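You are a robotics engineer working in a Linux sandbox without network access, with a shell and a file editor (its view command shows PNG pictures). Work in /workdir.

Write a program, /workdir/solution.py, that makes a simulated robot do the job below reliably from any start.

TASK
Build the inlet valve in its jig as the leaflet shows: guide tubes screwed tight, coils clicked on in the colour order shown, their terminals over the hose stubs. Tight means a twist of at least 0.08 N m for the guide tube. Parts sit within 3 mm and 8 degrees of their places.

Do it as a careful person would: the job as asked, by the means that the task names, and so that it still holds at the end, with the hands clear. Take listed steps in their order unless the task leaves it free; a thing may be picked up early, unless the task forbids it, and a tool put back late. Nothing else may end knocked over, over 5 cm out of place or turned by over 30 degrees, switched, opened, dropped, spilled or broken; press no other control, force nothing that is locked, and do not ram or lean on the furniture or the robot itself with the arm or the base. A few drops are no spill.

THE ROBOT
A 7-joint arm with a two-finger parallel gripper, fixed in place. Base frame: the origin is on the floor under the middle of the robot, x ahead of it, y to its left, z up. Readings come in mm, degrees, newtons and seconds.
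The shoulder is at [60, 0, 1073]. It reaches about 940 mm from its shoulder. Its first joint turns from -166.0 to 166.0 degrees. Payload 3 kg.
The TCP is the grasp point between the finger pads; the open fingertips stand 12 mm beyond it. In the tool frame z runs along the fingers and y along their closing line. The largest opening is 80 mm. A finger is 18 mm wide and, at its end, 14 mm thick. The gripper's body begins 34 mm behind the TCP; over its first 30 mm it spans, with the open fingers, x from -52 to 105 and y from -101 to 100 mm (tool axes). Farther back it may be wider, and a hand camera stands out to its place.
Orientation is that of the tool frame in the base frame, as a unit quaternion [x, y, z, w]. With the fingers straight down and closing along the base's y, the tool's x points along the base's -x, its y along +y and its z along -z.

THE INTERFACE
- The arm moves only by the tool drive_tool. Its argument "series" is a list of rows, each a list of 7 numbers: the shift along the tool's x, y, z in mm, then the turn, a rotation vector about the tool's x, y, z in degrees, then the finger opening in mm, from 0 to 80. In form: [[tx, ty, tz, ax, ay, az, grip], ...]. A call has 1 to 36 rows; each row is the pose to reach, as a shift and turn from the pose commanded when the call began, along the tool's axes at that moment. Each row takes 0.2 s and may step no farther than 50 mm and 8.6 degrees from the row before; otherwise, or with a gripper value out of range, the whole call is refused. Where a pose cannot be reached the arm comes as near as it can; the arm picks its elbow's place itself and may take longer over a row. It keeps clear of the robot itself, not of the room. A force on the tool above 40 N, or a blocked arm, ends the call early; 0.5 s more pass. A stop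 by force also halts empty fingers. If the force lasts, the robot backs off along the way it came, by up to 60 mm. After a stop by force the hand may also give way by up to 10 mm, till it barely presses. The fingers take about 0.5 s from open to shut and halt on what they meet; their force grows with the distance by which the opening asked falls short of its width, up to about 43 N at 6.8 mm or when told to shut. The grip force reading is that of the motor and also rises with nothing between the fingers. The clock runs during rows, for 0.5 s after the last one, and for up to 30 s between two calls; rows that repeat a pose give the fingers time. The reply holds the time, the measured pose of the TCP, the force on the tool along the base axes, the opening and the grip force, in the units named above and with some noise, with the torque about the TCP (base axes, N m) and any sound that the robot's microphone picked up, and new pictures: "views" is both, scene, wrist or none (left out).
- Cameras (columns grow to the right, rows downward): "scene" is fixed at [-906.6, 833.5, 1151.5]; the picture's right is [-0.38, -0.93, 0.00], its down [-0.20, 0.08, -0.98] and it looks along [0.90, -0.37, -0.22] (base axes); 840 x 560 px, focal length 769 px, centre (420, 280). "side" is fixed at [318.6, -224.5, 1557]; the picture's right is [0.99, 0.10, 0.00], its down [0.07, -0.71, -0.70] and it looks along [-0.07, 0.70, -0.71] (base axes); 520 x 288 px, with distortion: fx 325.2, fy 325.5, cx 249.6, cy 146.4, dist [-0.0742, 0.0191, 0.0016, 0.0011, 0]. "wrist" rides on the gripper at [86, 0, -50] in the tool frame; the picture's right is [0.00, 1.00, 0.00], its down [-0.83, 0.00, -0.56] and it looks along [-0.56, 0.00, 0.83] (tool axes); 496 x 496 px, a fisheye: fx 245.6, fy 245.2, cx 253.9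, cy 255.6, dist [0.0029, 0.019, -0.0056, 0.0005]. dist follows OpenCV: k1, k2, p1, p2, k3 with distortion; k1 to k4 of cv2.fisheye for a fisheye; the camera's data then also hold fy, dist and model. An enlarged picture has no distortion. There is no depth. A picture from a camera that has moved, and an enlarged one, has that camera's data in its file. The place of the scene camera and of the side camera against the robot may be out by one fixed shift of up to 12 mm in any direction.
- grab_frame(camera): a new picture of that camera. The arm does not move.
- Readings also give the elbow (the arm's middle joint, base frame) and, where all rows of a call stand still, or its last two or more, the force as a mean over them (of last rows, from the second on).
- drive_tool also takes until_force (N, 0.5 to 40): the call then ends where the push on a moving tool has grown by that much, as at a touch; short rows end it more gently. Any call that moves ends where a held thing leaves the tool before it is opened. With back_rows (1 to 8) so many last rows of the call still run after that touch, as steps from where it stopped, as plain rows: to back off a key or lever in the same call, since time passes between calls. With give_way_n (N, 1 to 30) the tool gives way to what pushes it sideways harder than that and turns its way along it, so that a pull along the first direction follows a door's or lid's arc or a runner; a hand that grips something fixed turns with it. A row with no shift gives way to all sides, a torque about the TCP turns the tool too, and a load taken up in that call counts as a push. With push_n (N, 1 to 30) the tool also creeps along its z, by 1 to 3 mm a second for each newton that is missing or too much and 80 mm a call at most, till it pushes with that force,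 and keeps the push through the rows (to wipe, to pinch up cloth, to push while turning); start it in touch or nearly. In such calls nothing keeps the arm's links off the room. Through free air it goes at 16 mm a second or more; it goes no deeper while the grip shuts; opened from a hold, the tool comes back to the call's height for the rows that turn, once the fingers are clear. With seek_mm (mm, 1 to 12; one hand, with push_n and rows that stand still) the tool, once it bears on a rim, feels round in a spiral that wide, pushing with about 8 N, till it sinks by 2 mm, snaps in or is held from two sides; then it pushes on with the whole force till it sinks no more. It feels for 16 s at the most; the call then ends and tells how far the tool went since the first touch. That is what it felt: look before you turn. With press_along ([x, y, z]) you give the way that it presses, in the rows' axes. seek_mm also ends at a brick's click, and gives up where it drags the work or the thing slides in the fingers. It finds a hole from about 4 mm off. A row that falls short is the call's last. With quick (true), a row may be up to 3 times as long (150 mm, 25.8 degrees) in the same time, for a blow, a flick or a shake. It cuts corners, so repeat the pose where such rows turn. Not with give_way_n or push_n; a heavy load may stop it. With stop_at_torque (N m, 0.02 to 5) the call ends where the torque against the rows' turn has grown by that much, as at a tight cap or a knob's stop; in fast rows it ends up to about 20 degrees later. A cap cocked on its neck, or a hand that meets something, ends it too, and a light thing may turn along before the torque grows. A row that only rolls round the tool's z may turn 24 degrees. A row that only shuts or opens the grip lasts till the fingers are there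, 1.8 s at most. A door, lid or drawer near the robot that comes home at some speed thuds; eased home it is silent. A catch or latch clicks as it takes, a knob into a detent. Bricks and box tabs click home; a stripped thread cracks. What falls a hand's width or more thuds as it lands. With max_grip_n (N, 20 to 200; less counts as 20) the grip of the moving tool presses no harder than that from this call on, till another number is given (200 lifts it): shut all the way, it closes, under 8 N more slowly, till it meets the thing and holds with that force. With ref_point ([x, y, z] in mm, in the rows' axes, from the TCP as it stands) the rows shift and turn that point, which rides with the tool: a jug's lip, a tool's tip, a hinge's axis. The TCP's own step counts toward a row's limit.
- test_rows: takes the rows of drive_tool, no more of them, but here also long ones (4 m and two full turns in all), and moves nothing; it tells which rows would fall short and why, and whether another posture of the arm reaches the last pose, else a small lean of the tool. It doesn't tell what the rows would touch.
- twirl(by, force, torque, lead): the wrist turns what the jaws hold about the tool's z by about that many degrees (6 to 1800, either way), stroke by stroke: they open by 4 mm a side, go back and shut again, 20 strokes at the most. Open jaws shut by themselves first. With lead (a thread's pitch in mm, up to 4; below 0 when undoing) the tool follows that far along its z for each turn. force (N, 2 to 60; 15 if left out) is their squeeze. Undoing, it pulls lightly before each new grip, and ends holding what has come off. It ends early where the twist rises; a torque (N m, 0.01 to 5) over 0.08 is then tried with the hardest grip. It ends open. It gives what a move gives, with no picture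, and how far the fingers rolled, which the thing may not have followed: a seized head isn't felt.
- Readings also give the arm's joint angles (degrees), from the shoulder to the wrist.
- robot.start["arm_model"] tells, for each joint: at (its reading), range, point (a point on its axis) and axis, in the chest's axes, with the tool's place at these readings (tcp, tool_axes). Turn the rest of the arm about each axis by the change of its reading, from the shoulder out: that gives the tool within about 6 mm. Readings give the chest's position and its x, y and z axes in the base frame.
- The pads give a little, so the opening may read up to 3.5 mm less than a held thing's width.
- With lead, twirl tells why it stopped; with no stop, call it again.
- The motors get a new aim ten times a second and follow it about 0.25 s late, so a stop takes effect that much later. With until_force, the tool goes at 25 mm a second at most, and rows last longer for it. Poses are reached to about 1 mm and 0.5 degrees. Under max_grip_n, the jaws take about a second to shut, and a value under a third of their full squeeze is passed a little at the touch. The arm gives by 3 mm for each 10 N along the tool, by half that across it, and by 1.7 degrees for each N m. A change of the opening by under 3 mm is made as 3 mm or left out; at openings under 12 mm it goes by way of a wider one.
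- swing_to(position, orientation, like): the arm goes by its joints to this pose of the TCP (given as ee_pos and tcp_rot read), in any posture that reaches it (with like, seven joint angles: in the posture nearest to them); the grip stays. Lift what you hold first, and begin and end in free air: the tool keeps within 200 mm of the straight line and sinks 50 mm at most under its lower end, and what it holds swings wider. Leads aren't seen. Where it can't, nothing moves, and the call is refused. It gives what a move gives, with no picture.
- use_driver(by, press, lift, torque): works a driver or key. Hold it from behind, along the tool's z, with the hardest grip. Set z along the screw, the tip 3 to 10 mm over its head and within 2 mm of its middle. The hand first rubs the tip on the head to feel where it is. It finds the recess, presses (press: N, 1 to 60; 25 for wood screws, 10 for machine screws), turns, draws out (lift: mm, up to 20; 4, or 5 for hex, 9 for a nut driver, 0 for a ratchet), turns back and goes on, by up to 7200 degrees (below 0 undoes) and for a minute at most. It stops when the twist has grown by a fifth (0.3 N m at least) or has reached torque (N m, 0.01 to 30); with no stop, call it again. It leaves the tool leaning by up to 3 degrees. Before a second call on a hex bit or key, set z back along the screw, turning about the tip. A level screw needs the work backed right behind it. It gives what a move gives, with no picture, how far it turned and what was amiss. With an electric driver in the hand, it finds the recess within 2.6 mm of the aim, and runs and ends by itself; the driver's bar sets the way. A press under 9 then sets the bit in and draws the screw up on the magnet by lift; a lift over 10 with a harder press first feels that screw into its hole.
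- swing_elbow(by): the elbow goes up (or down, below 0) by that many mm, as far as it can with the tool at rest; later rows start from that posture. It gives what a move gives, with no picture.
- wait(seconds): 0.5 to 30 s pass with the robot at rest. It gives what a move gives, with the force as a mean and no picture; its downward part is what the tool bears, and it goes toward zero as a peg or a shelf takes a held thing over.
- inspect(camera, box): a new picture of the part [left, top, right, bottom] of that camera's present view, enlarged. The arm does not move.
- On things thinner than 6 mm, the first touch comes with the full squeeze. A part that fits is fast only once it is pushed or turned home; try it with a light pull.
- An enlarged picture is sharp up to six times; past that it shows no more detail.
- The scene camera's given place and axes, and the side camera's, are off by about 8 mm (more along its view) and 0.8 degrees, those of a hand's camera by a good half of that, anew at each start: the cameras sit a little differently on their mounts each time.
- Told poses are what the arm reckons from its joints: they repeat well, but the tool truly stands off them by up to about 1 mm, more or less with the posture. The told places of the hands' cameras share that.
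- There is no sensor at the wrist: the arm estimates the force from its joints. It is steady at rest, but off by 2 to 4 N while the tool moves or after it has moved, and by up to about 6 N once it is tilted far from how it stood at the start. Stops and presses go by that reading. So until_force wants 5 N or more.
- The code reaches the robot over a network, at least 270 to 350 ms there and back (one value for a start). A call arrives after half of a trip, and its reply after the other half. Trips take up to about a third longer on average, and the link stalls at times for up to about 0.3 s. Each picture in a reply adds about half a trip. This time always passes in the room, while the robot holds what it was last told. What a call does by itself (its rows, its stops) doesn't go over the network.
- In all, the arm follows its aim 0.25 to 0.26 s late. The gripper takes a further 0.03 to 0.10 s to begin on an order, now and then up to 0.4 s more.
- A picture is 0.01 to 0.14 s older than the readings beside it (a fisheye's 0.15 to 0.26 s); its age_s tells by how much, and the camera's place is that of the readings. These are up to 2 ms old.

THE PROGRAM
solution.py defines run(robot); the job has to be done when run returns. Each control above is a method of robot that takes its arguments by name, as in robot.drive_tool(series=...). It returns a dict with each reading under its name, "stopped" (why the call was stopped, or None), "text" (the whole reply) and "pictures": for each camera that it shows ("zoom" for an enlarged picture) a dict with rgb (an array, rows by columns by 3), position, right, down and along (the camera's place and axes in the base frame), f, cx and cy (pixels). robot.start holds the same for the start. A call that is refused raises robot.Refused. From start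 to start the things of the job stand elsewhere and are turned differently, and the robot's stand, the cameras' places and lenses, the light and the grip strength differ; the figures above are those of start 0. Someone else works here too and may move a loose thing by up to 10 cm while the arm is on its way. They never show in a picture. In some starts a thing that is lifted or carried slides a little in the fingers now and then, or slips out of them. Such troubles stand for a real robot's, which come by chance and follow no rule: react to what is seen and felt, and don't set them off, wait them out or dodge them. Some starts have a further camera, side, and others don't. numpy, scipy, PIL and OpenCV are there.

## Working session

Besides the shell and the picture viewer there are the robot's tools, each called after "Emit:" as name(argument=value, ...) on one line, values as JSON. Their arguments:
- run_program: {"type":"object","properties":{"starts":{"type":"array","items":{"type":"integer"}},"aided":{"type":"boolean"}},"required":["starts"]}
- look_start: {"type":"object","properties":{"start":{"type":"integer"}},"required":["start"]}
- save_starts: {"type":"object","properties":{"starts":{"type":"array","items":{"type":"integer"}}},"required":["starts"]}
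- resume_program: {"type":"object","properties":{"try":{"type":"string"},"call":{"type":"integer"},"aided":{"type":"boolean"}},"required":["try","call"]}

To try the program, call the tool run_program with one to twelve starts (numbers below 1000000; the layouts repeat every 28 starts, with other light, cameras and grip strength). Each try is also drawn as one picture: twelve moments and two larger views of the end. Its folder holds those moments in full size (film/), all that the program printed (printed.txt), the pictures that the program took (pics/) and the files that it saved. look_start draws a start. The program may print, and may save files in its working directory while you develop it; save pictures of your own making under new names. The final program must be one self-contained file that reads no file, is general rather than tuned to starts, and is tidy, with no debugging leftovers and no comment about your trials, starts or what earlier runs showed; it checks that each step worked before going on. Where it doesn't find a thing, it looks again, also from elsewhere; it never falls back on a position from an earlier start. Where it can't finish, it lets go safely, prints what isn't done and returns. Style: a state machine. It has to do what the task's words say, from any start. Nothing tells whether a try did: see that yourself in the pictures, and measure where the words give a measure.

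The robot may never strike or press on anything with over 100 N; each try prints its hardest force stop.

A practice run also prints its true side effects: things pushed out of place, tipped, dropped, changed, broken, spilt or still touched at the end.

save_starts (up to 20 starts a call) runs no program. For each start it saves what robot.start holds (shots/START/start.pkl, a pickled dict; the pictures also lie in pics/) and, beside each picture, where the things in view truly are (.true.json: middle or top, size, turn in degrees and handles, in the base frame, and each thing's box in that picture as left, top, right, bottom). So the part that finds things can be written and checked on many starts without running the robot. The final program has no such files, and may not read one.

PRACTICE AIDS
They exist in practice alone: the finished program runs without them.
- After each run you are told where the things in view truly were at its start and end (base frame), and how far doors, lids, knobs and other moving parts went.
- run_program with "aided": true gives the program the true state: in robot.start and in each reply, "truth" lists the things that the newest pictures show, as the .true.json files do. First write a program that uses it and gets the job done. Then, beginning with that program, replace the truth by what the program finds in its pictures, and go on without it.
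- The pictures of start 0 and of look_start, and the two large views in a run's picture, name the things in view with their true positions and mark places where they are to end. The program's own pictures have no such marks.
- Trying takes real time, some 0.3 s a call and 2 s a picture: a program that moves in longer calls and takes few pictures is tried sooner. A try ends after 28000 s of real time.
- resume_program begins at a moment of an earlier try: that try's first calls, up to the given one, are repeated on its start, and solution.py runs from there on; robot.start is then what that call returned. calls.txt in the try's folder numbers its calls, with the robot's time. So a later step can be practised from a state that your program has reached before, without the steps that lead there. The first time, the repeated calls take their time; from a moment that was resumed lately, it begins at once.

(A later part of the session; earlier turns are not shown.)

```bash
cd /workdir && cat src/a_geometry.py src/b_shapes.py src/c_vision.py src/e_models.py
```

```text
"""Builds the inlet valve in its jig.

Lengths are in mm and angles in degrees. A pose is a 4x4 matrix. The program finds the board and the valve body,
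calibrates the hand camera on the body, reads the coil order off the leaflet and then takes the parts in the leaflet's
order. Each part is located by fitting its model to picture edges, stood up if it lies, carried, put in and checked.
"""
from collections import Counter
from contextlib import suppress
from dataclasses import dataclass
from enum import Enum
from functools import cached_property

import cv2
import numpy as np
from scipy import ndimage
from scipy.spatial.transform import Rotation

# ---------------------------------------------------------------------------------------------------------------------
# Poses
# ---------------------------------------------------------------------------------------------------------------------

X, Y, Z = np.eye(3)
DOWN = np.diag([-1.0, 1.0, -1.0])


def unit(v):
    v = np.asarray(v, float)
    return v / np.maximum(np.linalg.norm(v, axis=-1, keepdims=True), 1e-12)


def turn(rotvec):
    return Rotation.from_rotvec(np.array(rotvec, float), degrees=True).as_matrix()


def rotvec(matrix):
    return Rotation.from_matrix(matrix).as_rotvec(degrees=True)


def pose(rotation=np.eye(3), position=(0, 0, 0)):
    result = np.eye(4)
    result[:3, :3], result[:3, 3] = rotation, position
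    return result


def shift(x=0.0, y=0.0, z=0.0):
    return pose(position=(x, y, z))


def spin(degrees):
    return pose(turn(Z * degrees))


def inverse(frame):
    return pose(frame[:3, :3].T, -frame[:3, :3].T @ frame[:3, 3])


def carry(frame, points):
    return np.asarray(points, float) @ frame[:3, :3].T + frame[:3, 3]


def moved(frame, by):
    return pose(frame[:3, :3], frame[:3, 3] + by)


def angle(a, b):
    return float(np.degrees(np.arccos(np.clip(unit(a) @ unit(b), -1, 1))))


def heading(v):
    return float(np.degrees(np.arctan2(v[1], v[0])))


def wrap(degrees, period=360):
    return (degrees + period / 2) % period - period / 2


def aligning(a, b):
    """The smallest rotation that takes direction a to direction b."""
    axis = np.cross(a, b)
    if np.linalg.norm(axis) < 1e-9:
        axis = np.cross(a, X if abs(a[0]) < 0.9 else Y)
    return turn(unit(axis) * angle(a, b))


def gap(a, b):
    """Distance and angle between two poses."""
    return np.linalg.norm(a[:3, 3] - b[:3, 3]), np.linalg.norm(rotvec(a[:3, :3].T @ b[:3, :3]))


def sphere_points(count):
    k = np.arange(count) + 0.5
    z, around = 1 - 2 * k / count, np.pi * (1 + 5 ** 0.5) * k
    return np.c_[np.sqrt(1 - z * z) * np.cos(around), np.sqrt(1 - z * z) * np.sin(around), z]


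def grid(*axes):
    return np.stack(np.meshgrid(*axes, indexing="ij"), -1).reshape(-1, len(axes)).astype(float)


# ---------------------------------------------------------------------------------------------------------------------
# Shapes
# ---------------------------------------------------------------------------------------------------------------------

FACETS = 40
VIEW_DIRECTIONS = sphere_points(700)
TEMPLATE_POINTS = 72


def circle(radius, z, facets=FACETS):
    around = (np.arange(facets) + 0.5) * 2 * np.pi / facets
    return np.c_[radius * np.cos(around), radius * np.sin(around), np.full(facets, z)]


def rounded_square(half, corner, z):
    ring = circle(corner, z)
    ring[:, :2] += np.sign(ring[:, :2]) * (half - corner)
    return ring


def lathe(*profile, facets=FACETS):
    """A solid of revolution as a stack of rings; the (radius, height) profile runs up the outside."""
    return np.array([circle(max(radius, 1e-3), z, facets) for radius, z in profile])


def block(xs, ys, zs):
    corners = np.array([[xs[1], ys[1]], [xs[0], ys[1]], [xs[0], ys[0]], [xs[1], ys[0]]], float)
    middle = corners.mean(0) + 1e-3 * (corners - corners.mean(0))
    return np.array([np.c_[ring, np.full(4, z)] for ring, z in
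                     ((middle, zs[0]), (corners, zs[0]), (corners, zs[1]), (middle, zs[1]))])


class Shape:
    """A union of solids that can tell which of its edges show from a viewpoint."""

    def __init__(self, *solids, step=1.2):
        quads, edges = [], []
        for rings in solids:
            beside = np.roll(rings, -1, 1)
            quad = np.stack([rings[:-1], beside[:-1], beside[1:], rings[1:]], 2)
            normal = unit(np.cross(quad[:, :, 2] - quad[:, :, 0], quad[:, :, 3] - quad[:, :, 1]))
            quads.append(np.concatenate([quad, normal[:, :, None]], 2).reshape(-1, 5, 3))
            edges.append(np.stack([rings[1:-1], beside[1:-1], normal[:-1], normal[1:]], 2).reshape(-1, 4, 3))
            edges.append(np.stack([rings[:-1], rings[1:], normal, np.roll(normal, 1, 1)], 2).reshape(-1, 4, 3))
        quads, edges = np.concatenate(quads), np.concatenate(edges)
        self.quads, self.normals = quads[:, :4], quads[:, 4]
        self.corners = np.unique(self.quads.reshape(-1, 3).round(2), axis=0)
        self.middle = (self.corners.min(0) + self.corners.max(0)) / 2
        self.radius = np.linalg.norm(self.corners - self.middle, axis=1).max()
        length = np.linalg.norm(edges[:, 1] - edges[:, 0], axis=1)
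        bend = np.einsum("ij,ij->i", edges[:, 2], edges[:, 3])
        count = np.where((length > 0.2) & (bend < 0.9999), np.ceil(length / step), 0).astype(int)
        owner = np.repeat(np.arange(len(edges)), count)
        along = (np.arange(len(owner)) - np.repeat(np.cumsum(count) - count, count) + 0.5) / count[owner]
        start, end, self.left, self.right = edges[owner].transpose(1, 0, 2)
        self.points, self.tangents = start + along[:, None] * (end - start), unit(end - start)
        self.lengths, self.sharp = length[owner] / count[owner], bend[owner] < 0.87
        self.templates = {}

    def hides(self, eye, points, margin=0.4):
        """Which points lie behind this shape as seen from the eye."""
        height = np.einsum("ij,ij->i", eye - self.quads[:, 0], self.normals)
        front = height > 0
        corners, rays = (self.quads[front] - eye).astype(np.float32), (points - eye).astype(np.float32)
        behind = rays @ self.normals[front].T.astype(np.float32) < -(height[front] + margin / 4).astype(np.float32)
        for k in range(4):
            behind &= rays @ np.cross(corners[:, k], corners[:, (k + 1) % 4] - corners[:, k]).T <= 0
        which, face = np.nonzero(behind)
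        closing = -np.einsum("ij,ij->i", unit(rays[which]), self.normals[front][face])
        ahead = np.linalg.norm(rays[which], axis=1) - height[front][face] / closing
        hidden = np.zeros(len(points), bool)
        hidden[which[ahead > margin]] = True
        return hidden

    def outline(self, eye):
        """Points, tangents and weights of the edges that show; outer edges weigh more than creases."""
        left, right = (np.einsum("ij,ij->i", eye - self.points, side) > 0 for side in (self.left, self.right))
        index = np.nonzero((left != right) | (self.sharp & left & right))[0]
        index = index[~self.hides(eye, self.points[index], 1.0)]
        weights = self.lengths[index] * np.where(left[index] != right[index], 1.0, 0.5)
        return self.points[index], self.tangents[index], weights

    def template(self, direction):
        """An evenly thinned outline from one of the fixed view directions."""
        if direction not in self.templates:
            points, tangents, weights = self.outline(self.middle + 250 * VIEW_DIRECTIONS[direction])
            total = np.cumsum(weights)
            index = np.searchsorted(total, (np.arange(TEMPLATE_POINTS) + 0.5) * total[-1] / TEMPLATE_POINTS)
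            self.templates[direction] = np.stack([points[index], tangents[index]])
        return self.templates[direction]


# ---------------------------------------------------------------------------------------------------------------------
# Pictures and model fitting
# ---------------------------------------------------------------------------------------------------------------------

EDGE_CONTRAST = 0.012
RESPONSE_BORDER = 100
CHANCE = 0.2


def sample(image, pixels):
    """Bilinear lookup; pixel coordinates have their origin at the picture's corner."""
    pixels = (pixels - 0.5).astype(np.float32)
    return cv2.remap(image, pixels[..., 0], pixels[..., 1], cv2.INTER_LINEAR, borderMode=cv2.BORDER_REPLICATE)


def tints(rgb):
    """For each colour, from 0 to 1, how clearly each pixel has it."""
    red, green, blue = np.moveaxis(np.log(cv2.GaussianBlur(rgb.astype(np.float32), (0, 0), 1.0) + 20), -1, 0)
    excess = {"red": red - np.maximum(green, blue) - 0.2, "green": green - np.maximum(red, blue) - 0.12,
              "blue": blue - np.maximum(red, green) - 0.27, "yellow": np.minimum(red, green) - blue - 0.42}
    return {colour: np.clip(more / 0.1, 0, 1) for colour, more in excess.items()}


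class View:
    """One picture with its camera."""

    def __init__(self, picture, correction=np.eye(4)):
        self.rgb = np.asarray(picture["rgb"], np.uint8)
        self.told = pose(np.array([picture["right"], picture["down"], picture["along"]]).T, picture["position"])
        self.frame = self.told @ correction
        self.focal = np.array([picture["f"], picture.get("fy", picture["f"])], float)
        self.centre = np.array([picture["cx"], picture["cy"]], float)
        self.model, self.dist = picture.get("model"), picture.get("dist")
        self.size = np.array(self.rgb.shape[1::-1])
        self.blockers = []
        self._responses = {}

    @property
    def eye(self):
        return self.frame[:3, 3]

    @cached_property
    def tones(self):
        """The picture with its dark end stretched, so that edges count alike in light and shade."""
        return np.log(cv2.GaussianBlur(self.rgb.astype(np.float32), (0, 0), 1.0) + 10.0)

    @cached_property
    def tints(self):
        return tints(self.rgb)

    def responses(self, shrink, spread):
        """For each of eight edge directions, how near each pixel of the shrunk picture is to such an edge."""
        if (shrink, spread) not in self._responses:
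            dx, dy = (cv2.Sobel(self.tones, -1, *order, scale=1 / 8) for order in ((1, 0), (0, 1)))
            xx, yy, xy = (cv2.blur((a * b).mean(2), (3, 3)) for a, b in ((dx, dx), (dy, dy), (dx, dy)))
            power, direction = np.hypot(xx - yy, 2 * xy), np.arctan2(2 * xy, xx - yy) * 4 / np.pi
            crest = power > 0.8 * cv2.blur(power, (7, 7))
            strength = crest * power / (power + (1.5 * EDGE_CONTRAST) ** 2)
            disc = cv2.getStructuringElement(cv2.MORPH_ELLIPSE, (2 * spread + 1,) * 2)
            layers = []
            for k in range(8):
                layer = strength * np.clip(1.6 - np.abs(wrap(direction - k, 8)), 0, 1).astype(np.float32)
                layer = cv2.GaussianBlur(cv2.dilate(layer, disc), (0, 0), 0.7 * spread)
                layers.append(np.pad(layer[shrink // 2::shrink, shrink // 2::shrink], RESPONSE_BORDER,
                                     constant_values=0.15))
            self._responses[shrink, spread] = (255 * np.array(layers)).astype(np.uint8)
        return self._responses[shrink, spread]

    def project(self, points):
        return self.lens((np.asarray(points, float) - self.eye) @ self.frame[:3, :3])

    def lens(self, local):
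        depth = np.maximum(local[..., 2:], 1e-3)
        if self.model == "fisheye":
            radius = np.maximum(np.linalg.norm(local[..., :2], axis=-1, keepdims=True), 1e-9)
            off_axis = np.minimum(np.arctan2(radius, local[..., 2:]), 1.5)
            flat = local[..., :2] / radius * off_axis * np.polyval([*self.dist[::-1], 1], off_axis ** 2)
        else:
            flat = local[..., :2] / depth
            if self.model:
                square = np.minimum((flat ** 2).sum(-1, keepdims=True), 2.0)
                flat = flat * (1 + self.dist[0] * square + self.dist[1] * square ** 2)
        return flat * self.focal + self.centre

    def rays(self, pixels):
        flat = (np.asarray(pixels, float) - self.centre) / self.focal
        return np.concatenate([flat, np.ones(flat.shape[:-1] + (1,))], -1) @ self.frame[:3, :3].T

    def inside(self, pixels, margin=0):
        return ((pixels > margin) & (pixels < self.size - margin)).all(-1)

    def scale(self, point):
        """Pixels per mm at a point."""
        return self.focal[0] / max((point - self.eye) @ self.frame[:3, 2], 1.0)

    def blocked(self, points):
        hidden = np.zeros(len(points), bool)
        for shape, frame in self.blockers:
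            back = inverse(frame)
            hidden |= shape.hides(carry(back, self.eye), carry(back, points))
        return hidden


def visible_edges(shape, frame, view):
    points, tangents, weights = shape.outline(carry(inverse(frame), view.eye))
    world = carry(frame, points)
    keep = view.inside(view.project(world), 4)
    keep[keep] = ~view.blocked(world[keep])
    return points[keep], tangents[keep], weights[keep]


@dataclass
class Matches:
    """Model edge points of one view, paired with the picture edges nearest to them."""
    world: np.ndarray
    pull: np.ndarray
    miss: np.ndarray
    trust: np.ndarray
    weights: np.ndarray


def match_edges(edges, frame, view, reach):
    """Searches up to reach mm across each model edge; miss is in mm, pull is its gradient by the point's place."""
    points, tangents, weights = edges
    world = carry(frame, points)
    scale = view.scale(frame[:3, 3])
    pixels = view.project(world)
    along = unit(view.project(world + 0.1 * tangents @ frame[:3, :3].T) - pixels)
    across = along[:, ::-1] * [-1, 1]
    count = int(np.ceil(reach * scale)) + 2
    steps = np.arange(-count, count + 1)
    line = pixels[:, None] + steps[None, :, None] * across[:, None]
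    before, on, after = (sample(view.tones, line + k * 2.0 * along[:, None]) for k in (-1, 0, 1))
    slope = np.linalg.norm(np.gradient(before + on + after, axis=1), axis=2) / 3 / 3 ** 0.5
    sideways = np.linalg.norm(after - before, axis=2) / 4 / 3 ** 0.5
    peak = (slope[:, 1:-1] >= slope[:, :-2]) & (slope[:, 1:-1] > slope[:, 2:])
    clean = np.maximum(slope - 1.5 * sideways, 0)[:, 1:-1] * peak
    strength = clean ** 2 / (clean ** 2 + EDGE_CONTRAST ** 2)
    best = (strength * clean ** 0.25 * np.exp(-1.5 * (steps[1:-1] / count) ** 2)).argmax(1)
    row = np.arange(len(best))
    low, top, high = (slope[row, best + k] for k in range(3))
    offset = steps[best + 1] + np.clip((low - high) / (2 * np.minimum(low - 2 * top + high, -1e-9)), -1, 1)
    local = (world - view.eye) @ view.frame[:3, :3]
    pull = np.c_[across, -(across * local[:, :2]).sum(1) / local[:, 2]] * view.focal[0] / local[:, 2:] / scale
    return Matches(world, pull @ view.frame[:3, :3].T, offset / scale, strength[row, best], weights)


def robust_weights(matches, reach):
    return matches.weights * matches.trust / (1 + (matches.miss / (0.3 * reach)) ** 2) ** 2


def pose_jacobian(matches, pivot):
    return np.c_[matches.pull, np.radians(np.cross(matches.world - pivot, matches.pull))]


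def nudged(frame, step, pivot):
    rotation = turn(step[3:])
    return pose(rotation @ frame[:3, :3], rotation @ (frame[:3, 3] - pivot) + pivot + step[:3])


FREE = np.eye(6)
LEVEL = FREE[:, [0, 1, 2, 5]]
SLIDING = FREE[:, [0, 1, 5]]


def fit(shape, frame, views, reaches=(2.5, 1.5, 0.8, 0.5), freedom=FREE):
    """Moves a pose, within the given freedom, till the shape's edges lie on those of the pictures."""
    for reach in reaches:
        edges = [(visible_edges(shape, frame, view), view) for view in views]
        for _ in range(3):
            pivot = carry(frame, shape.middle)
            normal, push = 0.05 * np.diag([1, 1, 1, 0.1, 0.1, 0.1]), np.zeros(6)
            for shown, view in edges:
                if len(shown[0]):
                    span = max(reach, 2.5 / view.scale(pivot))
                    matches = match_edges(shown, frame, view, span)
                    jacobian, weights = pose_jacobian(matches, pivot), robust_weights(matches, span)
                    normal += jacobian.T @ (jacobian * weights[:, None])
                    push += jacobian.T @ (weights * matches.miss)
            step = freedom @ np.linalg.solve(freedom.T @ normal @ freedom, freedom.T @ push)
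            frame = nudged(frame, step, pivot)
    return frame


def confirmed(shape, frame, views, slack=0.3):
    """The length of the shape's edges that the pictures confirm, and the length that should show."""
    found = total = 0.0
    for view in views:
        edges = visible_edges(shape, frame, view)
        if len(edges[0]):
            near = max(slack, 1.0 / view.scale(frame[:3, 3]))
            matches = match_edges(edges, frame, view, near)
            found += (matches.weights * matches.trust * np.exp(-0.5 * (matches.miss / near) ** 2)).sum()
            total += matches.weights.sum()
    return found, total


def support(shape, frame, views, slack=0.3):
    """The share of the shape's edges that the pictures confirm."""
    found, total = confirmed(shape, frame, views, slack)
    return found / max(total, shape.radius * 2)


def evidence(shape, frame, views, slack=0.3):
    """The confirmed edge length beyond chance: of two poses, the one that explains more has more."""
    found, total = confirmed(shape, frame, views, slack)
    return found - CHANCE * total


def scan(shape, rotations, middles, offsets, views, tolerance):
    """Scores each rotation, with the shape's middle at its given place plus each offset, against the pictures."""
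    scores = np.zeros((len(rotations), len(offsets)), np.float32)
    centre = middles.mean(0)
    for view in views:
        spread = max(1, round(tolerance * view.scale(centre)))
        shrink = max(1, round(spread / 2))
        maps = view.responses(shrink, spread)
        height, width = maps.shape[1:]
        directions = (unit(view.eye - centre) @ rotations @ VIEW_DIRECTIONS.T).argmax(1)
        points, tangents = np.stack([shape.template(k) for k in directions], 1)
        world = (points - shape.middle) @ rotations.transpose(0, 2, 1) + middles[:, None]
        pixels = view.project(world)
        along = view.project(world + 0.1 * tangents @ rotations.transpose(0, 2, 1)) - pixels
        layer = np.round(np.arctan2(-along[..., 0], along[..., 1]) * 8 / np.pi).astype(int) % 8
        slides = np.round((view.project(centre + offsets) - view.project(centre)) / shrink).astype(int)
        slides = np.clip(slides, -RESPONSE_BORDER // 2, RESPONSE_BORDER // 2)
        cells = np.clip((pixels / shrink).astype(int) + RESPONSE_BORDER, RESPONSE_BORDER // 2,
                        np.array([width, height]) - 1 - RESPONSE_BORDER // 2)
        starts = ((layer * height + cells[..., 1]) * width + cells[..., 0]).astype(np.int32)
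        steps, back = np.unique((slides[:, 1] * width + slides[:, 0]).astype(np.int32), return_inverse=True)
        chunk = max(1, 30000 // len(steps))
        for k in range(0, len(rotations), chunk):
            sums = maps.ravel().take(starts[k:k + chunk, :, None] + steps).sum(1, dtype=np.uint16)
            scores[k:k + chunk] += sums[:, back]
    return scores / (255 * TEMPLATE_POINTS * len(views))


def best_poses(shape, rotations, middles, offsets, scores, count):
    """The highest scoring poses of a scan that differ clearly from each other."""
    poses = []
    scores = scores.copy()
    for _ in range(count):
        r, o = np.unravel_index(scores.argmax(), scores.shape)
        if scores[r, o] > 0:
            poses.append(pose(rotations[r], middles[r] + offsets[o] - rotations[r] @ shape.middle))
        alike = np.einsum("nij,ij->n", rotations, rotations[r]) > 2.8
        scores[np.ix_(alike, np.linalg.norm(offsets - offsets[o], axis=1) < 4.5)] = 0
    return poses


def calibrate(shape, frame, views, correction, reaches):
    """Finds the hand camera's mounting error and the pose of a level shape seen from several sides."""
    for reach in reaches:
        edges = [visible_edges(shape, frame, view) for view in views]
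        for _ in range(3):
            pivot = carry(frame, shape.middle)
            normal, push = 0.02 * np.eye(10), np.zeros(10)
            for shown, view in zip(edges, views):
                matches = match_edges(shown, frame, view, reach)
                own = np.kron(np.eye(2), view.frame[:3, :3])
                jacobian = np.c_[pose_jacobian(matches, pivot) @ LEVEL, -pose_jacobian(matches, view.eye) @ own]
                weights = robust_weights(matches, reach)
                normal += jacobian.T @ (jacobian * weights[:, None])
                push += jacobian.T @ (weights * matches.miss)
            step = np.linalg.solve(normal, push)
            frame = nudged(frame, LEVEL @ step[:4], pivot)
            correction = correction @ pose(turn(step[7:]), step[4:7])
            for view in views:
                view.frame = view.told @ correction
    return frame, correction


# ---------------------------------------------------------------------------------------------------------------------
# The things of the job. The board's frame has its origin in the middle of its top, x away from the inlet and y away
# from the hose stubs; the valve body shares it. A part's frame has its origin under its middle and z up when fitted.
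# ---------------------------------------------------------------------------------------------------------------------

BOARD_HALF = np.array([350.0, 130.0])
BOARD_THICKNESS = 14.0
BOARD = Shape(block((-350, 350), (-130, 130), (-0.1, 0)), step=6)
SLAB = Shape(block((-350, 350), (-130, 130), (-BOARD_THICKNESS, -1)), step=400)

INLET_X, SEAT_XS = -75.0, (-25.0, 25.0, 75.0)
SEAT_RIM, SEAT_FLOOR, INLET_RIM = 34.0, 23.7, 47.4


def valve_body():
    seat = lathe((0, 2), (16, 2), (16, SEAT_RIM), (12.45, SEAT_RIM), (12.45, SEAT_FLOOR), (1.7, SEAT_FLOOR),
                 (1.7, SEAT_FLOOR - 0.3), (0, SEAT_FLOOR - 0.3))
    inlet = lathe((0, 2), (14.9, 2), (14.9, 27.4), (13.2, 27.4), (13.2, INLET_RIM), (10.2, INLET_RIM), (10.2, 33),
                  (0, 33))
    stub = carry(pose(turn(X * 90), (0, 0, 12.2)),
                 lathe((0, 14), (5.5, 14), (5.5, 35.4), (6.5, 35.4), (5.5, 42.4), (0, 42.4), facets=20))
    pipe = carry(pose(turn(Y * 90), (0, 0, 12.5)), lathe((0, -75), (10.1, -75), (10.1, 75), (0, 75), facets=20))
    return Shape(block((-105, 105), (-24.8, 24.8), (0, 2.2)), pipe, carry(shift(INLET_X), inlet),
                 *(carry(shift(x), solid) for x in SEAT_XS for solid in (seat, stub)))


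def coil_shape():
    core = np.array([circle(7.7, 31), circle(7.7, 0), rounded_square(15.25, 6.3, 0), rounded_square(15.25, 6.3, 31),
                     circle(7.7, 31), circle(7.7, 30.99)])
    yoke = [block(xs, (-8.9, 8.9), (1.2, 30.2)) for xs in ((-16.5, -15.25), (15.25, 16.5))]
    terminals = [block((x - 0.4, x + 0.4), (-29.6, -20.5), (19.6, 26.3)) for x in (-5, 5)]
    return Shape(core, block((-9.9, 9.9), (-20.5, -15.25), (16.5, 29.2)), *yoke, *terminals)


BODY = valve_body()
STRAINER = Shape(lathe((0, 0), (10, 0), (10, 13.5), (0, 13.5)), block((-7, 7), (-2, 2), (13.5, 26.6)))
DIAPHRAGM = Shape(lathe((0, 0), (12, 0), (12, 3.5), (7.45, 3.5), (7.45, 19), (6.2, 19), (5.3, 18.1), (5.3, 11),
                        (0, 11)))
PLUNGER = Shape(lathe((0, 0), (3.95, 0), (5, 1.1), (5, 26.9), (3.95, 28), (0, 28)))
TUBE = Shape(lathe((0, 15), (8.2, 15), (8.2, 0.2), (11.9, 0.2), (11.9, 7.7), (15.3, 7.7), (15.3, 16.9), (14.4, 19.5),
                   (7.3, 19.5), (7.3, 52.7), (5.7, 54.4), (0, 54.4)))
COIL = coil_shape()

LEAFLET_LEAN, PANEL = 59.0, np.array([152.0, 68.0, 0.0])
LEAFLET = Shape(block((-215, 215), (0, 307), (-0.1, 0)), step=6)
```

```bash
cd /workdir && cat src/f_scene.py src/g_room.py src/h_hand.py src/i_parts.py
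```

```text
# ---------------------------------------------------------------------------------------------------------------------
# Finding the board
# ---------------------------------------------------------------------------------------------------------------------


def woodness(rgb):
    """From -1 for the table's colour to 1 for the board's, whatever the light."""
    red, green, blue = np.moveaxis(np.asarray(rgb, np.float32), -1, 0)
    return np.clip(((red - blue) / (red + green + blue + 20) - 0.03) / 0.04, -1, 1)


def search_board(views, shoulder):
    """The pose at which a wood-coloured rectangle with a dark border best explains the pictures, and its score."""
    cell, cells = 10.0, 200
    spots = (grid(np.arange(cells), np.arange(cells)).reshape(cells, cells, 2) - cells / 2) * cell
    kernels = []
    for yaw in range(0, 180, 5):
        beyond = (np.abs(spots @ turn(Z * yaw)[:2, :2]) - BOARD_HALF).max(-1)
        inner, border = beyond < 0, (beyond > 0) & (beyond < 45)
        kernels.append(np.fft.rfft2(np.fft.ifftshift(inner / inner.sum() - border / border.sum())))
    best = (-np.inf, None)
    woods = [cv2.GaussianBlur(woodness(view.rgb), (0, 0), 1.5) * (view.rgb.max(2) > 3) for view in views]
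    for z in shoulder[2] - np.arange(160, 500, 20):
        points = np.dstack([spots + shoulder[:2], np.full((cells, cells), z)])
        seen = 0
        for view, wood in zip(views, woods):
            pixels = view.project(points)
            seen = seen + sample(wood, pixels) * view.inside(pixels)
        spectrum = np.fft.rfft2(seen / len(views))
        for k, kernel in enumerate(kernels):
            score = np.fft.irfft2(spectrum * kernel)
            at = np.unravel_index(score.argmax(), score.shape)
            if score[at] > best[0]:
                best = (score[at], pose(turn(Z * 5 * k), points[at]))
    score, board = best
    if board[:3, 1] @ (board[:3, 3] - shoulder) < 0:
        board = board @ spin(180)
    return board, score


def settle_board(board, view):
    """The board's pose, kept level, from a picture that shows most of it."""
    yaws = np.array([turn(Z * yaw) @ board[:3, :3] for yaw in np.arange(-6, 6.1, 1.5)])
    best = (-1.0, board)
    for rise in range(-48, 49, 8):
        middles = np.tile(board[:3, 3] + Z * rise, (len(yaws), 1))
        offsets = grid(np.arange(-60, 61, 4), np.arange(-60, 61, 4), [0])
        scores = scan(BOARD, yaws, middles, offsets, [view], 4.0)
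        if scores.max() > best[0]:
            best = (scores.max(), best_poses(BOARD, yaws, middles, offsets, scores, 1)[0])
    return fit(BOARD, best[1], [view], (8, 5, 3), LEVEL)


def locate_body(guess, views, doubt):
    """The valve body's level pose within doubt mm of a guess, and its support."""
    yaws = np.array([turn(Z * yaw) @ guess[:3, :3] for yaw in (-1.5, 0, 1.5)])
    sight = unit(carry(guess, BODY.middle) - views[0].eye)
    middles = np.array([carry(guess, BODY.middle) + sight * depth for depth in np.linspace(-doubt, doubt, 5)])
    yaws, middles = np.repeat(yaws, len(middles), 0), np.tile(middles, (len(yaws), 1))
    steps = np.arange(-doubt, doubt + 0.1, 1.2)
    offsets = grid(steps, steps, [0]) @ views[0].frame[:3, :3].T
    scores = scan(BODY, yaws, middles, offsets, views, 0.8)
    fits = [fit(BODY, frame, views, (2, 1.2, 0.8), LEVEL) for frame in
            best_poses(BODY, yaws, middles, offsets, scores, 2)]
    return max(((frame, support(BODY, frame, views)) for frame in fits), key=lambda found: found[1])


def leaflet_pose(board, x, y, yaw):
    """The leaflet's frame: its origin in the middle of its lower edge, x along that edge, y up the page."""
    return board @ shift(x, y, 2 - BOARD_THICKNESS) @ spin(yaw) @ pose(turn(X * LEAFLET_LEAN))


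def search_leaflet(board, views):
    """The place behind the board at which a pale page with darker surroundings best explains the pictures."""
    page = grid(np.linspace(-203, 203, 12), np.linspace(12, 295, 8), [0])
    outward = 1.0 * (page == page.max(0)) - (page == page.min(0))
    page, around = page[outward.any(1)], (page + 24 * outward)[outward.any(1)]
    places = grid(np.arange(-220, 221, 8), np.arange(130, 310, 6))
    best = (-np.inf, None)
    pales = [np.log(cv2.GaussianBlur(view.rgb.min(2).astype(np.float32), (0, 0), 1.5) + 25) for view in views]
    for yaw in range(-24, 25, 3):
        slides = np.c_[places, np.zeros(len(places))] @ board[:3, :3].T
        inner, outer = (carry(leaflet_pose(board, 0, 0, yaw), points) + slides[:, None] for points in (page, around))
        score = 0
        for view, pale in zip(views, pales):
            a, b = view.project(inner), view.project(outer)
            step = np.clip(sample(pale, a) - sample(pale, b), -0.5, 0.5)
            score = score + (step * view.inside(a) * view.inside(b)).mean(1)
        if score.max() > best[0]:
            best = (score.max(), leaflet_pose(board, *places[score.argmax()], yaw))
    return best[1]


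def read_colours(leaflet, view):
    """The coils' colours from the inlet on, as the leaflet's view from above shows them, or None."""
    xs, ys = (np.arange(middle - half, middle + half, 0.5) for middle, half in zip(PANEL, (52, 24)))
    places = grid(xs, ys, [0]).reshape(len(xs), len(ys), 3)
    page = sample(view.rgb, view.project(carry(leaflet, places))).astype(np.float32)
    paper = page[page.sum(2) >= np.median(page.sum(2))].mean(0)
    centres = {}
    for colour, tint in tints(page * 200 / paper).items():
        labels = ndimage.label(tint > 0.5)[0]
        sizes = np.bincount(labels.ravel(), minlength=2)[1:]
        if sizes.max() < 100:
            return None
        centres[colour] = places[labels == sizes.argmax() + 1].mean(0)
    order = sorted(centres, key=lambda colour: np.linalg.norm(centres[colour] - centres["yellow"]))
    steps = np.diff([centres[colour] for colour in order], axis=0)
    return order[1:] if np.linalg.norm(steps - steps.mean(0), axis=1).max() < 6 else None


# ---------------------------------------------------------------------------------------------------------------------
# Clearances
# ---------------------------------------------------------------------------------------------------------------------


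@dataclass
class Solid:
    """A box, or a cylinder along its z, for clearance checks."""
    frame: np.ndarray
    half: tuple
    round: bool = False

    def placed(self, frame):
        return Solid(frame @ self.frame, self.half, self.round)

    def distance(self, points):
        x, y, z = np.abs(np.tensordot(self.frame[:3, :3].T, points - self.frame[:3, 3], (1, -1)))
        if self.round:
            x, y = np.hypot(x, y), -np.inf
        x, y, z = x - self.half[0], y - self.half[1], z - self.half[2]
        outside = np.sqrt(np.maximum(x, 0) ** 2 + np.maximum(y, 0) ** 2 + np.maximum(z, 0) ** 2)
        return outside + np.minimum(np.maximum(np.maximum(x, y), z), 0)


def box(xs, ys, zs):
    ends = np.array([xs, ys, zs], float)
    return Solid(shift(*ends.mean(1)), tuple(np.abs(np.diff(ends)[:, 0]) / 2))


def drum(radius, low, high, x=0.0):
    return Solid(shift(x, 0, (low + high) / 2), (radius, radius, (high - low) / 2), True)


def skin(xs, ys, zs, step):
    """Points on the faces of a box."""
    points = grid(*(np.linspace(a, b, int(np.ceil(abs(b - a) / step)) + 1) for a, b in (xs, ys, zs)))
    return points[((points == points.min(0)) | (points == points.max(0))).any(1)]


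def with_radius(points, radius=0.0):
    return np.c_[points, np.full(len(points), radius)]


FINGER_TIP, PAD_TOP, PAD_HALF = 12.0, -5.0, 9.0
PAD_POINTS = skin((-PAD_HALF, PAD_HALF), (0, 14), (PAD_TOP, FINGER_TIP), 4.7)
SHANK_POINTS = np.concatenate([skin((-10, 10), (low, high), (z, z), 5) for z, low, high in
                               ((-9, 6, 17), (-14, 8, 21), (-20, 11, 25), (-27, 11, 25))])
CAMERA_POINTS = carry(pose(turn(Y * -34.2), (92, 0, -69)), skin((-13.5, 13.5), (-13.5, 13.5), (-13, 13), 9))
PALM_POINTS = with_radius(skin((-19, 19), (-101, 101), (-34, -34), 10))
HAND_POINTS = np.concatenate([
    PALM_POINTS,
    with_radius(grid([0], np.linspace(-82, 82, 11), [-53]), 20),
    with_radius(grid([0], np.linspace(-72, 72, 7), [-80, -110]), 31),
    with_radius(skin((-52, -30), (-25, 25), (-50, -90), 12)),
    with_radius(CAMERA_POINTS),
    with_radius(np.array([[45.0, 0, -92], [65, 0, -83]]), 9),
    with_radius(grid([0], [0], [-115, -140, -165]), 47),
])
HAND_CORNERS = HAND_POINTS[np.unique((sphere_points(400) @ HAND_POINTS[:, :3].T + HAND_POINTS[:, 3]).argmax(1))]


def finger_points(opening):
    one = np.concatenate([PAD_POINTS, SHANK_POINTS]) + Y * opening / 2
    return with_radius(np.concatenate([one, one * [1, -1, 1]]))


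def hand_points(opening):
    return np.concatenate([finger_points(opening), HAND_POINTS])


def clearance(solids, points, radii):
    """The least distance from each set of spheres to the solids."""
    least = np.full(len(points), 60.0)
    if not len(points):
        return least
    middles = points.mean(1)
    extents = (np.linalg.norm(points - middles[:, None], axis=2) + radii).max(1)
    for solid in solids:
        near = solid.distance(middles) - extents < least
        if near.any():
            least[near] = np.minimum(least[near], (solid.distance(points[near]) - radii).min(1))
    return least


def tool_clearance(solids, tools, spheres):
    tools = np.asarray(tools).reshape(-1, 4, 4)
    return clearance(solids, spheres[:, :3] @ tools[:, :3, :3].transpose(0, 2, 1) + tools[:, None, :3, 3],
                     spheres[:, 3])


def arm_clearance(kinematics, solids, postures):
    """How far the wrist and the forearm stay from the solids, and the wrist and the hand from the robot's column."""
    points, axes, tools = kinematics.forward(postures)
    elbow, wrist, last = points[:, 3], points[:, 5], tools[:, :3, 3] - 207 * tools[:, :3, 2]
    spheres = [(last, 56), (last - 35 * tools[:, :3, 2], 52), (wrist, 60), (elbow, 85)]
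    spheres += [(wrist + side * 65 * axes[:, 5] - back * axes[:, 4], 56) for side in (-1, 1) for back in (0, 80)]
    spheres += [(wrist + share * (elbow - wrist), 72) for share in (0.4, 0.7)]
    centres, radii = np.stack([centre for centre, _ in spheres], 1), np.array([radius for _, radius in spheres])
    column = [drum(95, -360, 90).placed(shift(*kinematics.shoulder))]
    return np.min([clearance(solids, centres, radii), clearance(column, centres[:, :3], radii[:3]),
                   tool_clearance(column, tools, HAND_POINTS[::6])], axis=0)


# ---------------------------------------------------------------------------------------------------------------------
# The robot
# ---------------------------------------------------------------------------------------------------------------------

CAMERA_LEAN = 34.19
MOUNT = pose(turn(Y * -CAMERA_LEAN) @ turn(Z * 90), (86.0, 0.0, -50.2))
OPEN = 80.0


class Trouble(Exception):
    """A step did not work."""


class NoWay(Trouble):
    """The arm did not get to a pose; another one may do."""


class Dropped(Trouble):
    """The held part has left the fingers."""


def finger_blockers(opening):
    """The hand as the hand camera sees it."""
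    fingers = [block((-9.5, 9.5), sorted((side * (opening / 2 + a), side * (opening / 2 + b))), zs)
               for side in (-1, 1) for a, b, zs in ((-0.5, 15, (-6, 12.5)), (7, 21, (-16, -6)), (9, 26, (-34, -16)))]
    return Shape(*fingers, block((-21, 21), (-102, 102), (-90, -33)), step=100)


class Hand:
    """The robot's controls, with all poses in the frame of the hand camera's pictures."""

    def __init__(self, robot):
        self.robot = robot
        self.kinematics = Kinematics(robot.start)
        self.lens = View(robot.start["pictures"]["wrist"])
        self.correction = np.eye(4)
        self.biases = [np.zeros(3)]
        self.grip, self.least_opening = OPEN, -np.inf
        self.read(robot.start)
        self.aim = self.tool

    @property
    def bias(self):
        """The steady difference between the tool's place in the pictures and in the readings."""
        return np.mean(self.biases[1:][-20:] or self.biases, 0)

    @property
    def camera(self):
        return MOUNT @ self.correction

    def read(self, reply):
        self.reply = reply
        self.reading = np.array(reply["ee_pos"], float)
        self.tool = pose(Rotation.from_quat(reply["tcp_rot"]).as_matrix(), self.reading + self.bias)
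        self.posture = np.array(reply["joint angles"], float)
        self.opening = reply["opening"]
        self.force = np.array(reply["ft_force"], float)
        self.stopped = reply["stopped"]
        return reply

    def look(self, point, radius):
        """An enlarged hand-camera picture that spans the given radius around a point."""
        lens = self.lens
        lens.frame = self.tool @ self.camera
        half = lens.focal[0] * np.arctan2(radius, np.linalg.norm(point - lens.eye))
        half = np.clip(half, lens.size.max() / 12, lens.size.min() / 2)
        middle = np.clip(lens.project(point), half, lens.size - half)
        reply = self.robot.inspect(camera="wrist", box=[*(middle - half).tolist(), *(middle + half).tolist()])
        view = View(reply["pictures"]["zoom"], self.correction)
        told = view.told @ inverse(MOUNT)
        self.tool = pose(Rotation.from_matrix(told[:3, :3]).as_matrix(), told[:3, 3])
        if self.reading is not None:
            self.biases.append(self.tool[:3, 3] - self.reading)
            self.reading = None
        view.blockers = [(finger_blockers(self.opening), self.tool)]
        return view

    def aimed(self, point, distance, yaw, pitch):
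        """The tool pose whose camera looks at a point, toward the yaw's heading and pitched up from straight down."""
        rotation = turn(Z * yaw) @ turn(Y * (CAMERA_LEAN - pitch)) @ DOWN
        return pose(rotation, point - rotation @ (self.camera[:3, 3] + distance * self.camera[:3, 2]))

    def swing(self, tool, posture):
        """Goes by the joints; tells whether the robot took the order."""
        try:
            self.read(self.robot.swing_to(position=(tool[:3, 3] - self.bias).tolist(), like=posture.tolist(),
                                          orientation=Rotation.from_matrix(tool[:3, :3]).as_quat().tolist()))
        except self.robot.Refused:
            return False
        self.arrive(tool)
        return True

    def glide(self, tool, step=20.0, rest=0, **options):
        """Goes in a straight line, in rows of at most step mm, and then rests for some rows."""
        change = inverse(self.aim) @ tool
        row = np.r_[change[:3, 3], rotvec(change[:3, :3])]
        count = int(np.clip(np.ceil(max(np.linalg.norm(row[:3]) / step, np.linalg.norm(row[3:]) / 6)), 1, 36 - rest))
        rows = [[*(row * min(k, count) / count).tolist(), float(self.grip)] for k in range(1, count + rest + 1)]
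        self.read(self.robot.drive_tool(series=rows, **options))
        self.arrive(tool)

    def arrive(self, tool):
        """Rows count from the commanded pose, which after a stop is where the tool stands."""
        self.aim = self.tool if self.stopped else tool
        if self.opening < self.least_opening:
            self.least_opening = -np.inf
            raise Dropped("the part slipped out of the fingers")

    def feel(self, push, reach):
        """Feels for a hole under the held part and pushes it in."""
        self.read(self.robot.drive_tool(series=[[0.0] * 6 + [self.grip]] * 3, push_n=push, seek_mm=reach))
        self.arrive(self.tool)

    def twirl(self, **options):
        self.read(self.robot.twirl(**options))
        self.aim, self.grip = self.tool, self.opening

    def set_grip(self, opening, **options):
        self.grip = float(np.clip(opening, 0, OPEN))
        self.read(self.robot.drive_tool(series=[[0.0] * 6 + [self.grip]], **options))


# ---------------------------------------------------------------------------------------------------------------------
# The kinds of parts and the ways to hold them
# ---------------------------------------------------------------------------------------------------------------------

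FINGER_MARGIN, HAND_MARGIN, ARM_MARGIN = 1.2, 6.0, 15.0
SPARE_OPENINGS = (14.0, 6.0)


@dataclass
class Face:
    """Where the pads can press on a part: the closing line, the width along it and points midway between the pads."""
    closing: np.ndarray
    width: float
    points: np.ndarray


@dataclass
class Grips:
    """Tool poses in a part's frame, each with the part's width between the pads and a cost."""
    tools: np.ndarray
    widths: np.ndarray
    costs: np.ndarray

    def __getitem__(self, index):
        return Grips(self.tools[index], self.widths[index], self.costs[index])

    def __len__(self):
        return len(self.costs)

    @staticmethod
    def joined(groups):
        return Grips(*(np.concatenate(column) for column in zip(*((g.tools, g.widths, g.costs) for g in groups))))

    def turned(self, step):
        """These grips all round the part's axis."""
        return Grips.joined([Grips(spin(yaw) @ self.tools, self.widths, self.costs) for yaw in range(0, 360, step)])


def side(radius, low, high):
    return Face(Y, 2 * radius, grid([0], [0], np.arange(low, high + 0.1)))


def face_grips(face, solids, middle):
    """The grips on a face that give the pads a long contact and keep the hand off the rest of the part."""
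    base = aligning(Y, face.closing)
    flat = face.points @ base
    low, high, step = flat.min(0) - 15, flat.max(0) + 15, 0.9 if face.width < 20 else 2.5
    places = grid(np.arange(low[0], high[0], step), [flat[0, 1]], np.arange(low[2], high[2], 3.0)) @ base.T
    groups = []
    for lean in range(0, 360, 6):
        rotation = base @ turn(Y * lean)
        local = ((face.points - places[:, None]) @ rotation)[..., ::2] - [0, (FINGER_TIP + PAD_TOP) / 2]
        on_pad = (np.abs(local) < [PAD_HALF - 0.5, (FINGER_TIP - PAD_TOP) / 2 - 0.5]).all(-1)
        weights = on_pad[..., None] / np.maximum(on_pad.sum(1), 1)[:, None, None]
        centre = (local * weights).sum(1)
        length = np.sqrt(12 * ((local - centre[:, None]) ** 2 * weights).sum((1, 2)))
        costs = (0.2 * np.maximum(14 - length, 0) + 0.08 * np.linalg.norm(centre, axis=1)
                 + 0.02 * np.linalg.norm(places - middle, axis=1))
        tools = np.tile(pose(rotation), (len(places), 1, 1))
        tools[:, :3, 3] = places
        groups.append(Grips(tools, np.full(len(places), face.width), costs)[length >= 5.5])
    grips = Grips.joined(groups)
    grips = grips[tool_clearance(solids, grips.tools, finger_points(face.width + 4)) > 1.5]
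    return grips[tool_clearance(solids, grips.tools, PALM_POINTS) > 4]


@dataclass(eq=False)
class Kind:
    """A kind of part.

    period is its symmetry about z, 0 if it is round, and twin a turn that leaves it looking the same. rests are its
    tilts on a flat top, each with the flips needed to stand it up from there, and leans its tilts against the board's
    rim. Let go at a tilt of up to slack, it still drops into a rest. It can be held by its faces, and well enough to
    be fetched out of a corner by its pinches. It goes into the valve held by its first face with the TCP at top_height.
    A fit to pictures of it has a support of at least least_support.
    """
    name: str
    shape: Shape
    solids: list
    period: int
    rests: list
    slack: float
    faces: list
    pinches: list
    top_height: float
    least_support: float
    leans: tuple = ()
    twin: np.ndarray = None

    def __post_init__(self):
        self.rests = [(flips, self.resting(turn(tilt))) for flips, tilt in self.rests]

    def resting(self, rotation):
        return pose(rotation, -Z * (self.shape.corners @ rotation.T)[:, 2].min())

    def grips_on(self, faces):
        grips = Grips.joined([face_grips(face, self.solids, self.shape.middle) for face in faces])
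        if not self.period:
            return grips.turned(15)
        return Grips.joined([grips, Grips(grips.tools @ spin(180), grips.widths, grips.costs)])

    @cached_property
    def grips(self):
        return self.grips_on(self.faces)

    @cached_property
    def loose_grips(self):
        return self.grips_on(self.pinches)

    @cached_property
    def top_grips(self):
        """The grips from straight above by which the part is put into the valve."""
        face = self.faces[0]
        tool = pose(turn(Z * (heading(face.closing) - 90)) @ DOWN, Z * self.top_height)
        return Grips(tool[None], np.array([face.width]), np.zeros(1)).turned(180 if self.period else 15)

    def levelled(self, frame):
        """The same pose, with a round part turned about its axis so that its y is level."""
        level = np.cross(Z, frame[:3, 2])
        if self.period or np.linalg.norm(level) < 0.02:
            return frame
        return frame @ spin(heading(level @ frame[:3, :3]) - 90)

    def twins(self, frame):
        """The poses that look the same as the given one, that nearest to a rest first."""
        frames = [frame] if self.twin is None else [frame, frame @ self.twin]
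        return sorted(map(self.levelled, frames), key=lambda twin: round(self.nearest_rest(twin)[2]))

    def nearest_rest(self, frame):
        """The flips and the frame of the rest nearest to a pose, and the angle between the two."""
        offs = [angle(self.levelled(frame)[2, :3], rest[2, :3]) for _, rest in self.rests]
        return *self.rests[int(np.argmin(offs))], min(offs)

    def flips(self, frame):
        """How many flips the part needs; one that leans counts as a little worse than its nearest rest."""
        flips, _, off = self.nearest_rest(frame)
        return flips + 0.5 * (off > 4)

    def release(self, rest, frame, slack):
        """A rest, tilted by some degrees toward a pose: let go like this, the part drops into the rest."""
        up, now = rest[2, :3], self.levelled(frame)[2, :3]
        return self.resting(rest[:3, :3] @ turn(unit(np.cross(now, up)) * min(slack, angle(up, now))))

    def toppled(self, frame, floor):
        """The rest on a floor of the given height into which the part drops from a pose."""
        frame = self.twins(frame)[0]
        rest = self.nearest_rest(frame)[1]
        return pose(aligning(frame[:3, :3] @ rest[2, :3], Z) @ frame[:3, :3], [*frame[:2, 3], floor + rest[2, 3]])

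    @cached_property
    def orientations(self):
        """Rotations that cover every way in which the part can lie."""
        spins = [turn(Z * yaw) for yaw in (range(0, self.period, 12) if self.period else [0])]
        return np.array([aligning(Z, axis) @ about for axis in sphere_points(280) for about in spins])


def patch(xs, ys, zs):
    return grid(*(np.arange(low, high + 0.1, 1.5) for low, high in (xs, ys, zs)))


def end_to_end(length, low_radius, high_radius):
    """The pinch between opposite rims of a round part's two ends."""
    low, high = np.array([0, -low_radius, 0]), np.array([0, high_radius, length])
    return Face(unit(high - low), np.linalg.norm(high - low), (low + high) / 2 + patch((-4.5, 4.5), (0, 0), (0, 0)))


TAB = Face(Y, 4.0, patch((-6, 6), (0, 0), (14, 26)))
BASKET, CUP, PIN, STEM = side(10, 0, 13), side(7.45, 4, 19), side(5, 1, 27), side(7.3, 20, 52)
YOKE = Face(X, 33.0, patch((0, 0), (-8.25, 8.25), (2, 29)))
COIL_ENDS = patch((-13.5, 13.5), (-13.5, 13.5), (15.5, 15.5))
ENDS = Face(Z, 31.0, COIL_ENDS[np.linalg.norm(COIL_ENDS[:, :2], axis=1) > 8])

STRAINERS = Kind(
    "strainer", STRAINER, [drum(10, 0, 13.5), box((-7, 7), (-2, 2), (13.5, 26.6))], period=180, twin=spin(180),
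    rests=[(0, 0 * Y), (1, 90 * Y), (1, -90 * X)], slack=15, faces=[TAB, BASKET, Face(X, 20.0, BASKET.points)],
    pinches=[Face(unit([1, way, 0]), 20.0, BASKET.points) for way in (-1, 1)] + [end_to_end(26.6, 0, 0)],
    top_height=27.5, least_support=0.42)
DIAPHRAGMS = Kind(
    "diaphragm", DIAPHRAGM, [drum(12, 0, 3.5), drum(7.45, 3.5, 19)], period=0,
    rests=[(0, 0 * Y), (1, 106.4 * Y), (2, 180 * Y)], leans=(40, 65, 130), slack=32, faces=[CUP],
    pinches=[end_to_end(19, 0, 0), Face(Y, 24.0, patch((-4, 4), (0, 0), (1, 3)))],
    top_height=24.5, least_support=0.4)
PLUNGERS = Kind(
    "plunger", PLUNGER, [drum(5, 0, 28)], period=0, twin=shift(z=28) @ pose(turn(Y * 180)),
    rests=[(0, 0 * Y), (1, 90 * Y)], leans=(55,), slack=0, faces=[PIN],
    pinches=[end_to_end(28, 0, 0), end_to_end(28, 5, 5), Face(turn(X * 25) @ Y, 19.5, PIN.points)],
    top_height=24.0, least_support=0.47)
TUBES = Kind(
    "guide tube", TUBE, [drum(12, 0, 7.7), drum(15.3, 7.7, 19.5), drum(7.3, 19.5, 54.4)], period=0,
    rests=[(0, 0 * Y), (1, 102.5 * Y)], leans=(79, 126), slack=6, faces=[STEM],
    pinches=[end_to_end(54.4, 0, 0), end_to_end(54.4, 12, 6.5), Face(turn(X * 20) @ Y, 22.0, STEM.points)],
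    top_height=42.0, least_support=0.32)
COILS = Kind(
    "coil", COIL, [box((-15.25, 15.25), (-15.25, 15.25), (0, 31)), box((-16.5, 16.5), (-9, 9), (1, 30)),
                   box((-10, 10), (-20.5, -15), (16.5, 29.2)), box((-5.5, 5.5), (-29.6, -20), (19.6, 26.3))],
    period=360, rests=[(0, 0 * Y), (1, -90 * X), (1, 53 * X), (2, 90 * Y), (2, -90 * Y), (2, 180 * Y)], slack=15,
    faces=[YOKE, ENDS], pinches=[Face(unit([1, way, 0]), 43.0, side(0, 2, 29).points) for way in (-1, 1)],
    top_height=29.0, least_support=0.37)


@dataclass(eq=False)
class Part:
    kind: Kind
    frame: np.ndarray
    colour: str = None
    fitted: bool = False

    @property
    def middle(self):
        return carry(self.frame, self.kind.shape.middle)

    @property
    def solids(self):
        return [solid.placed(self.frame) for solid in self.kind.solids]
```

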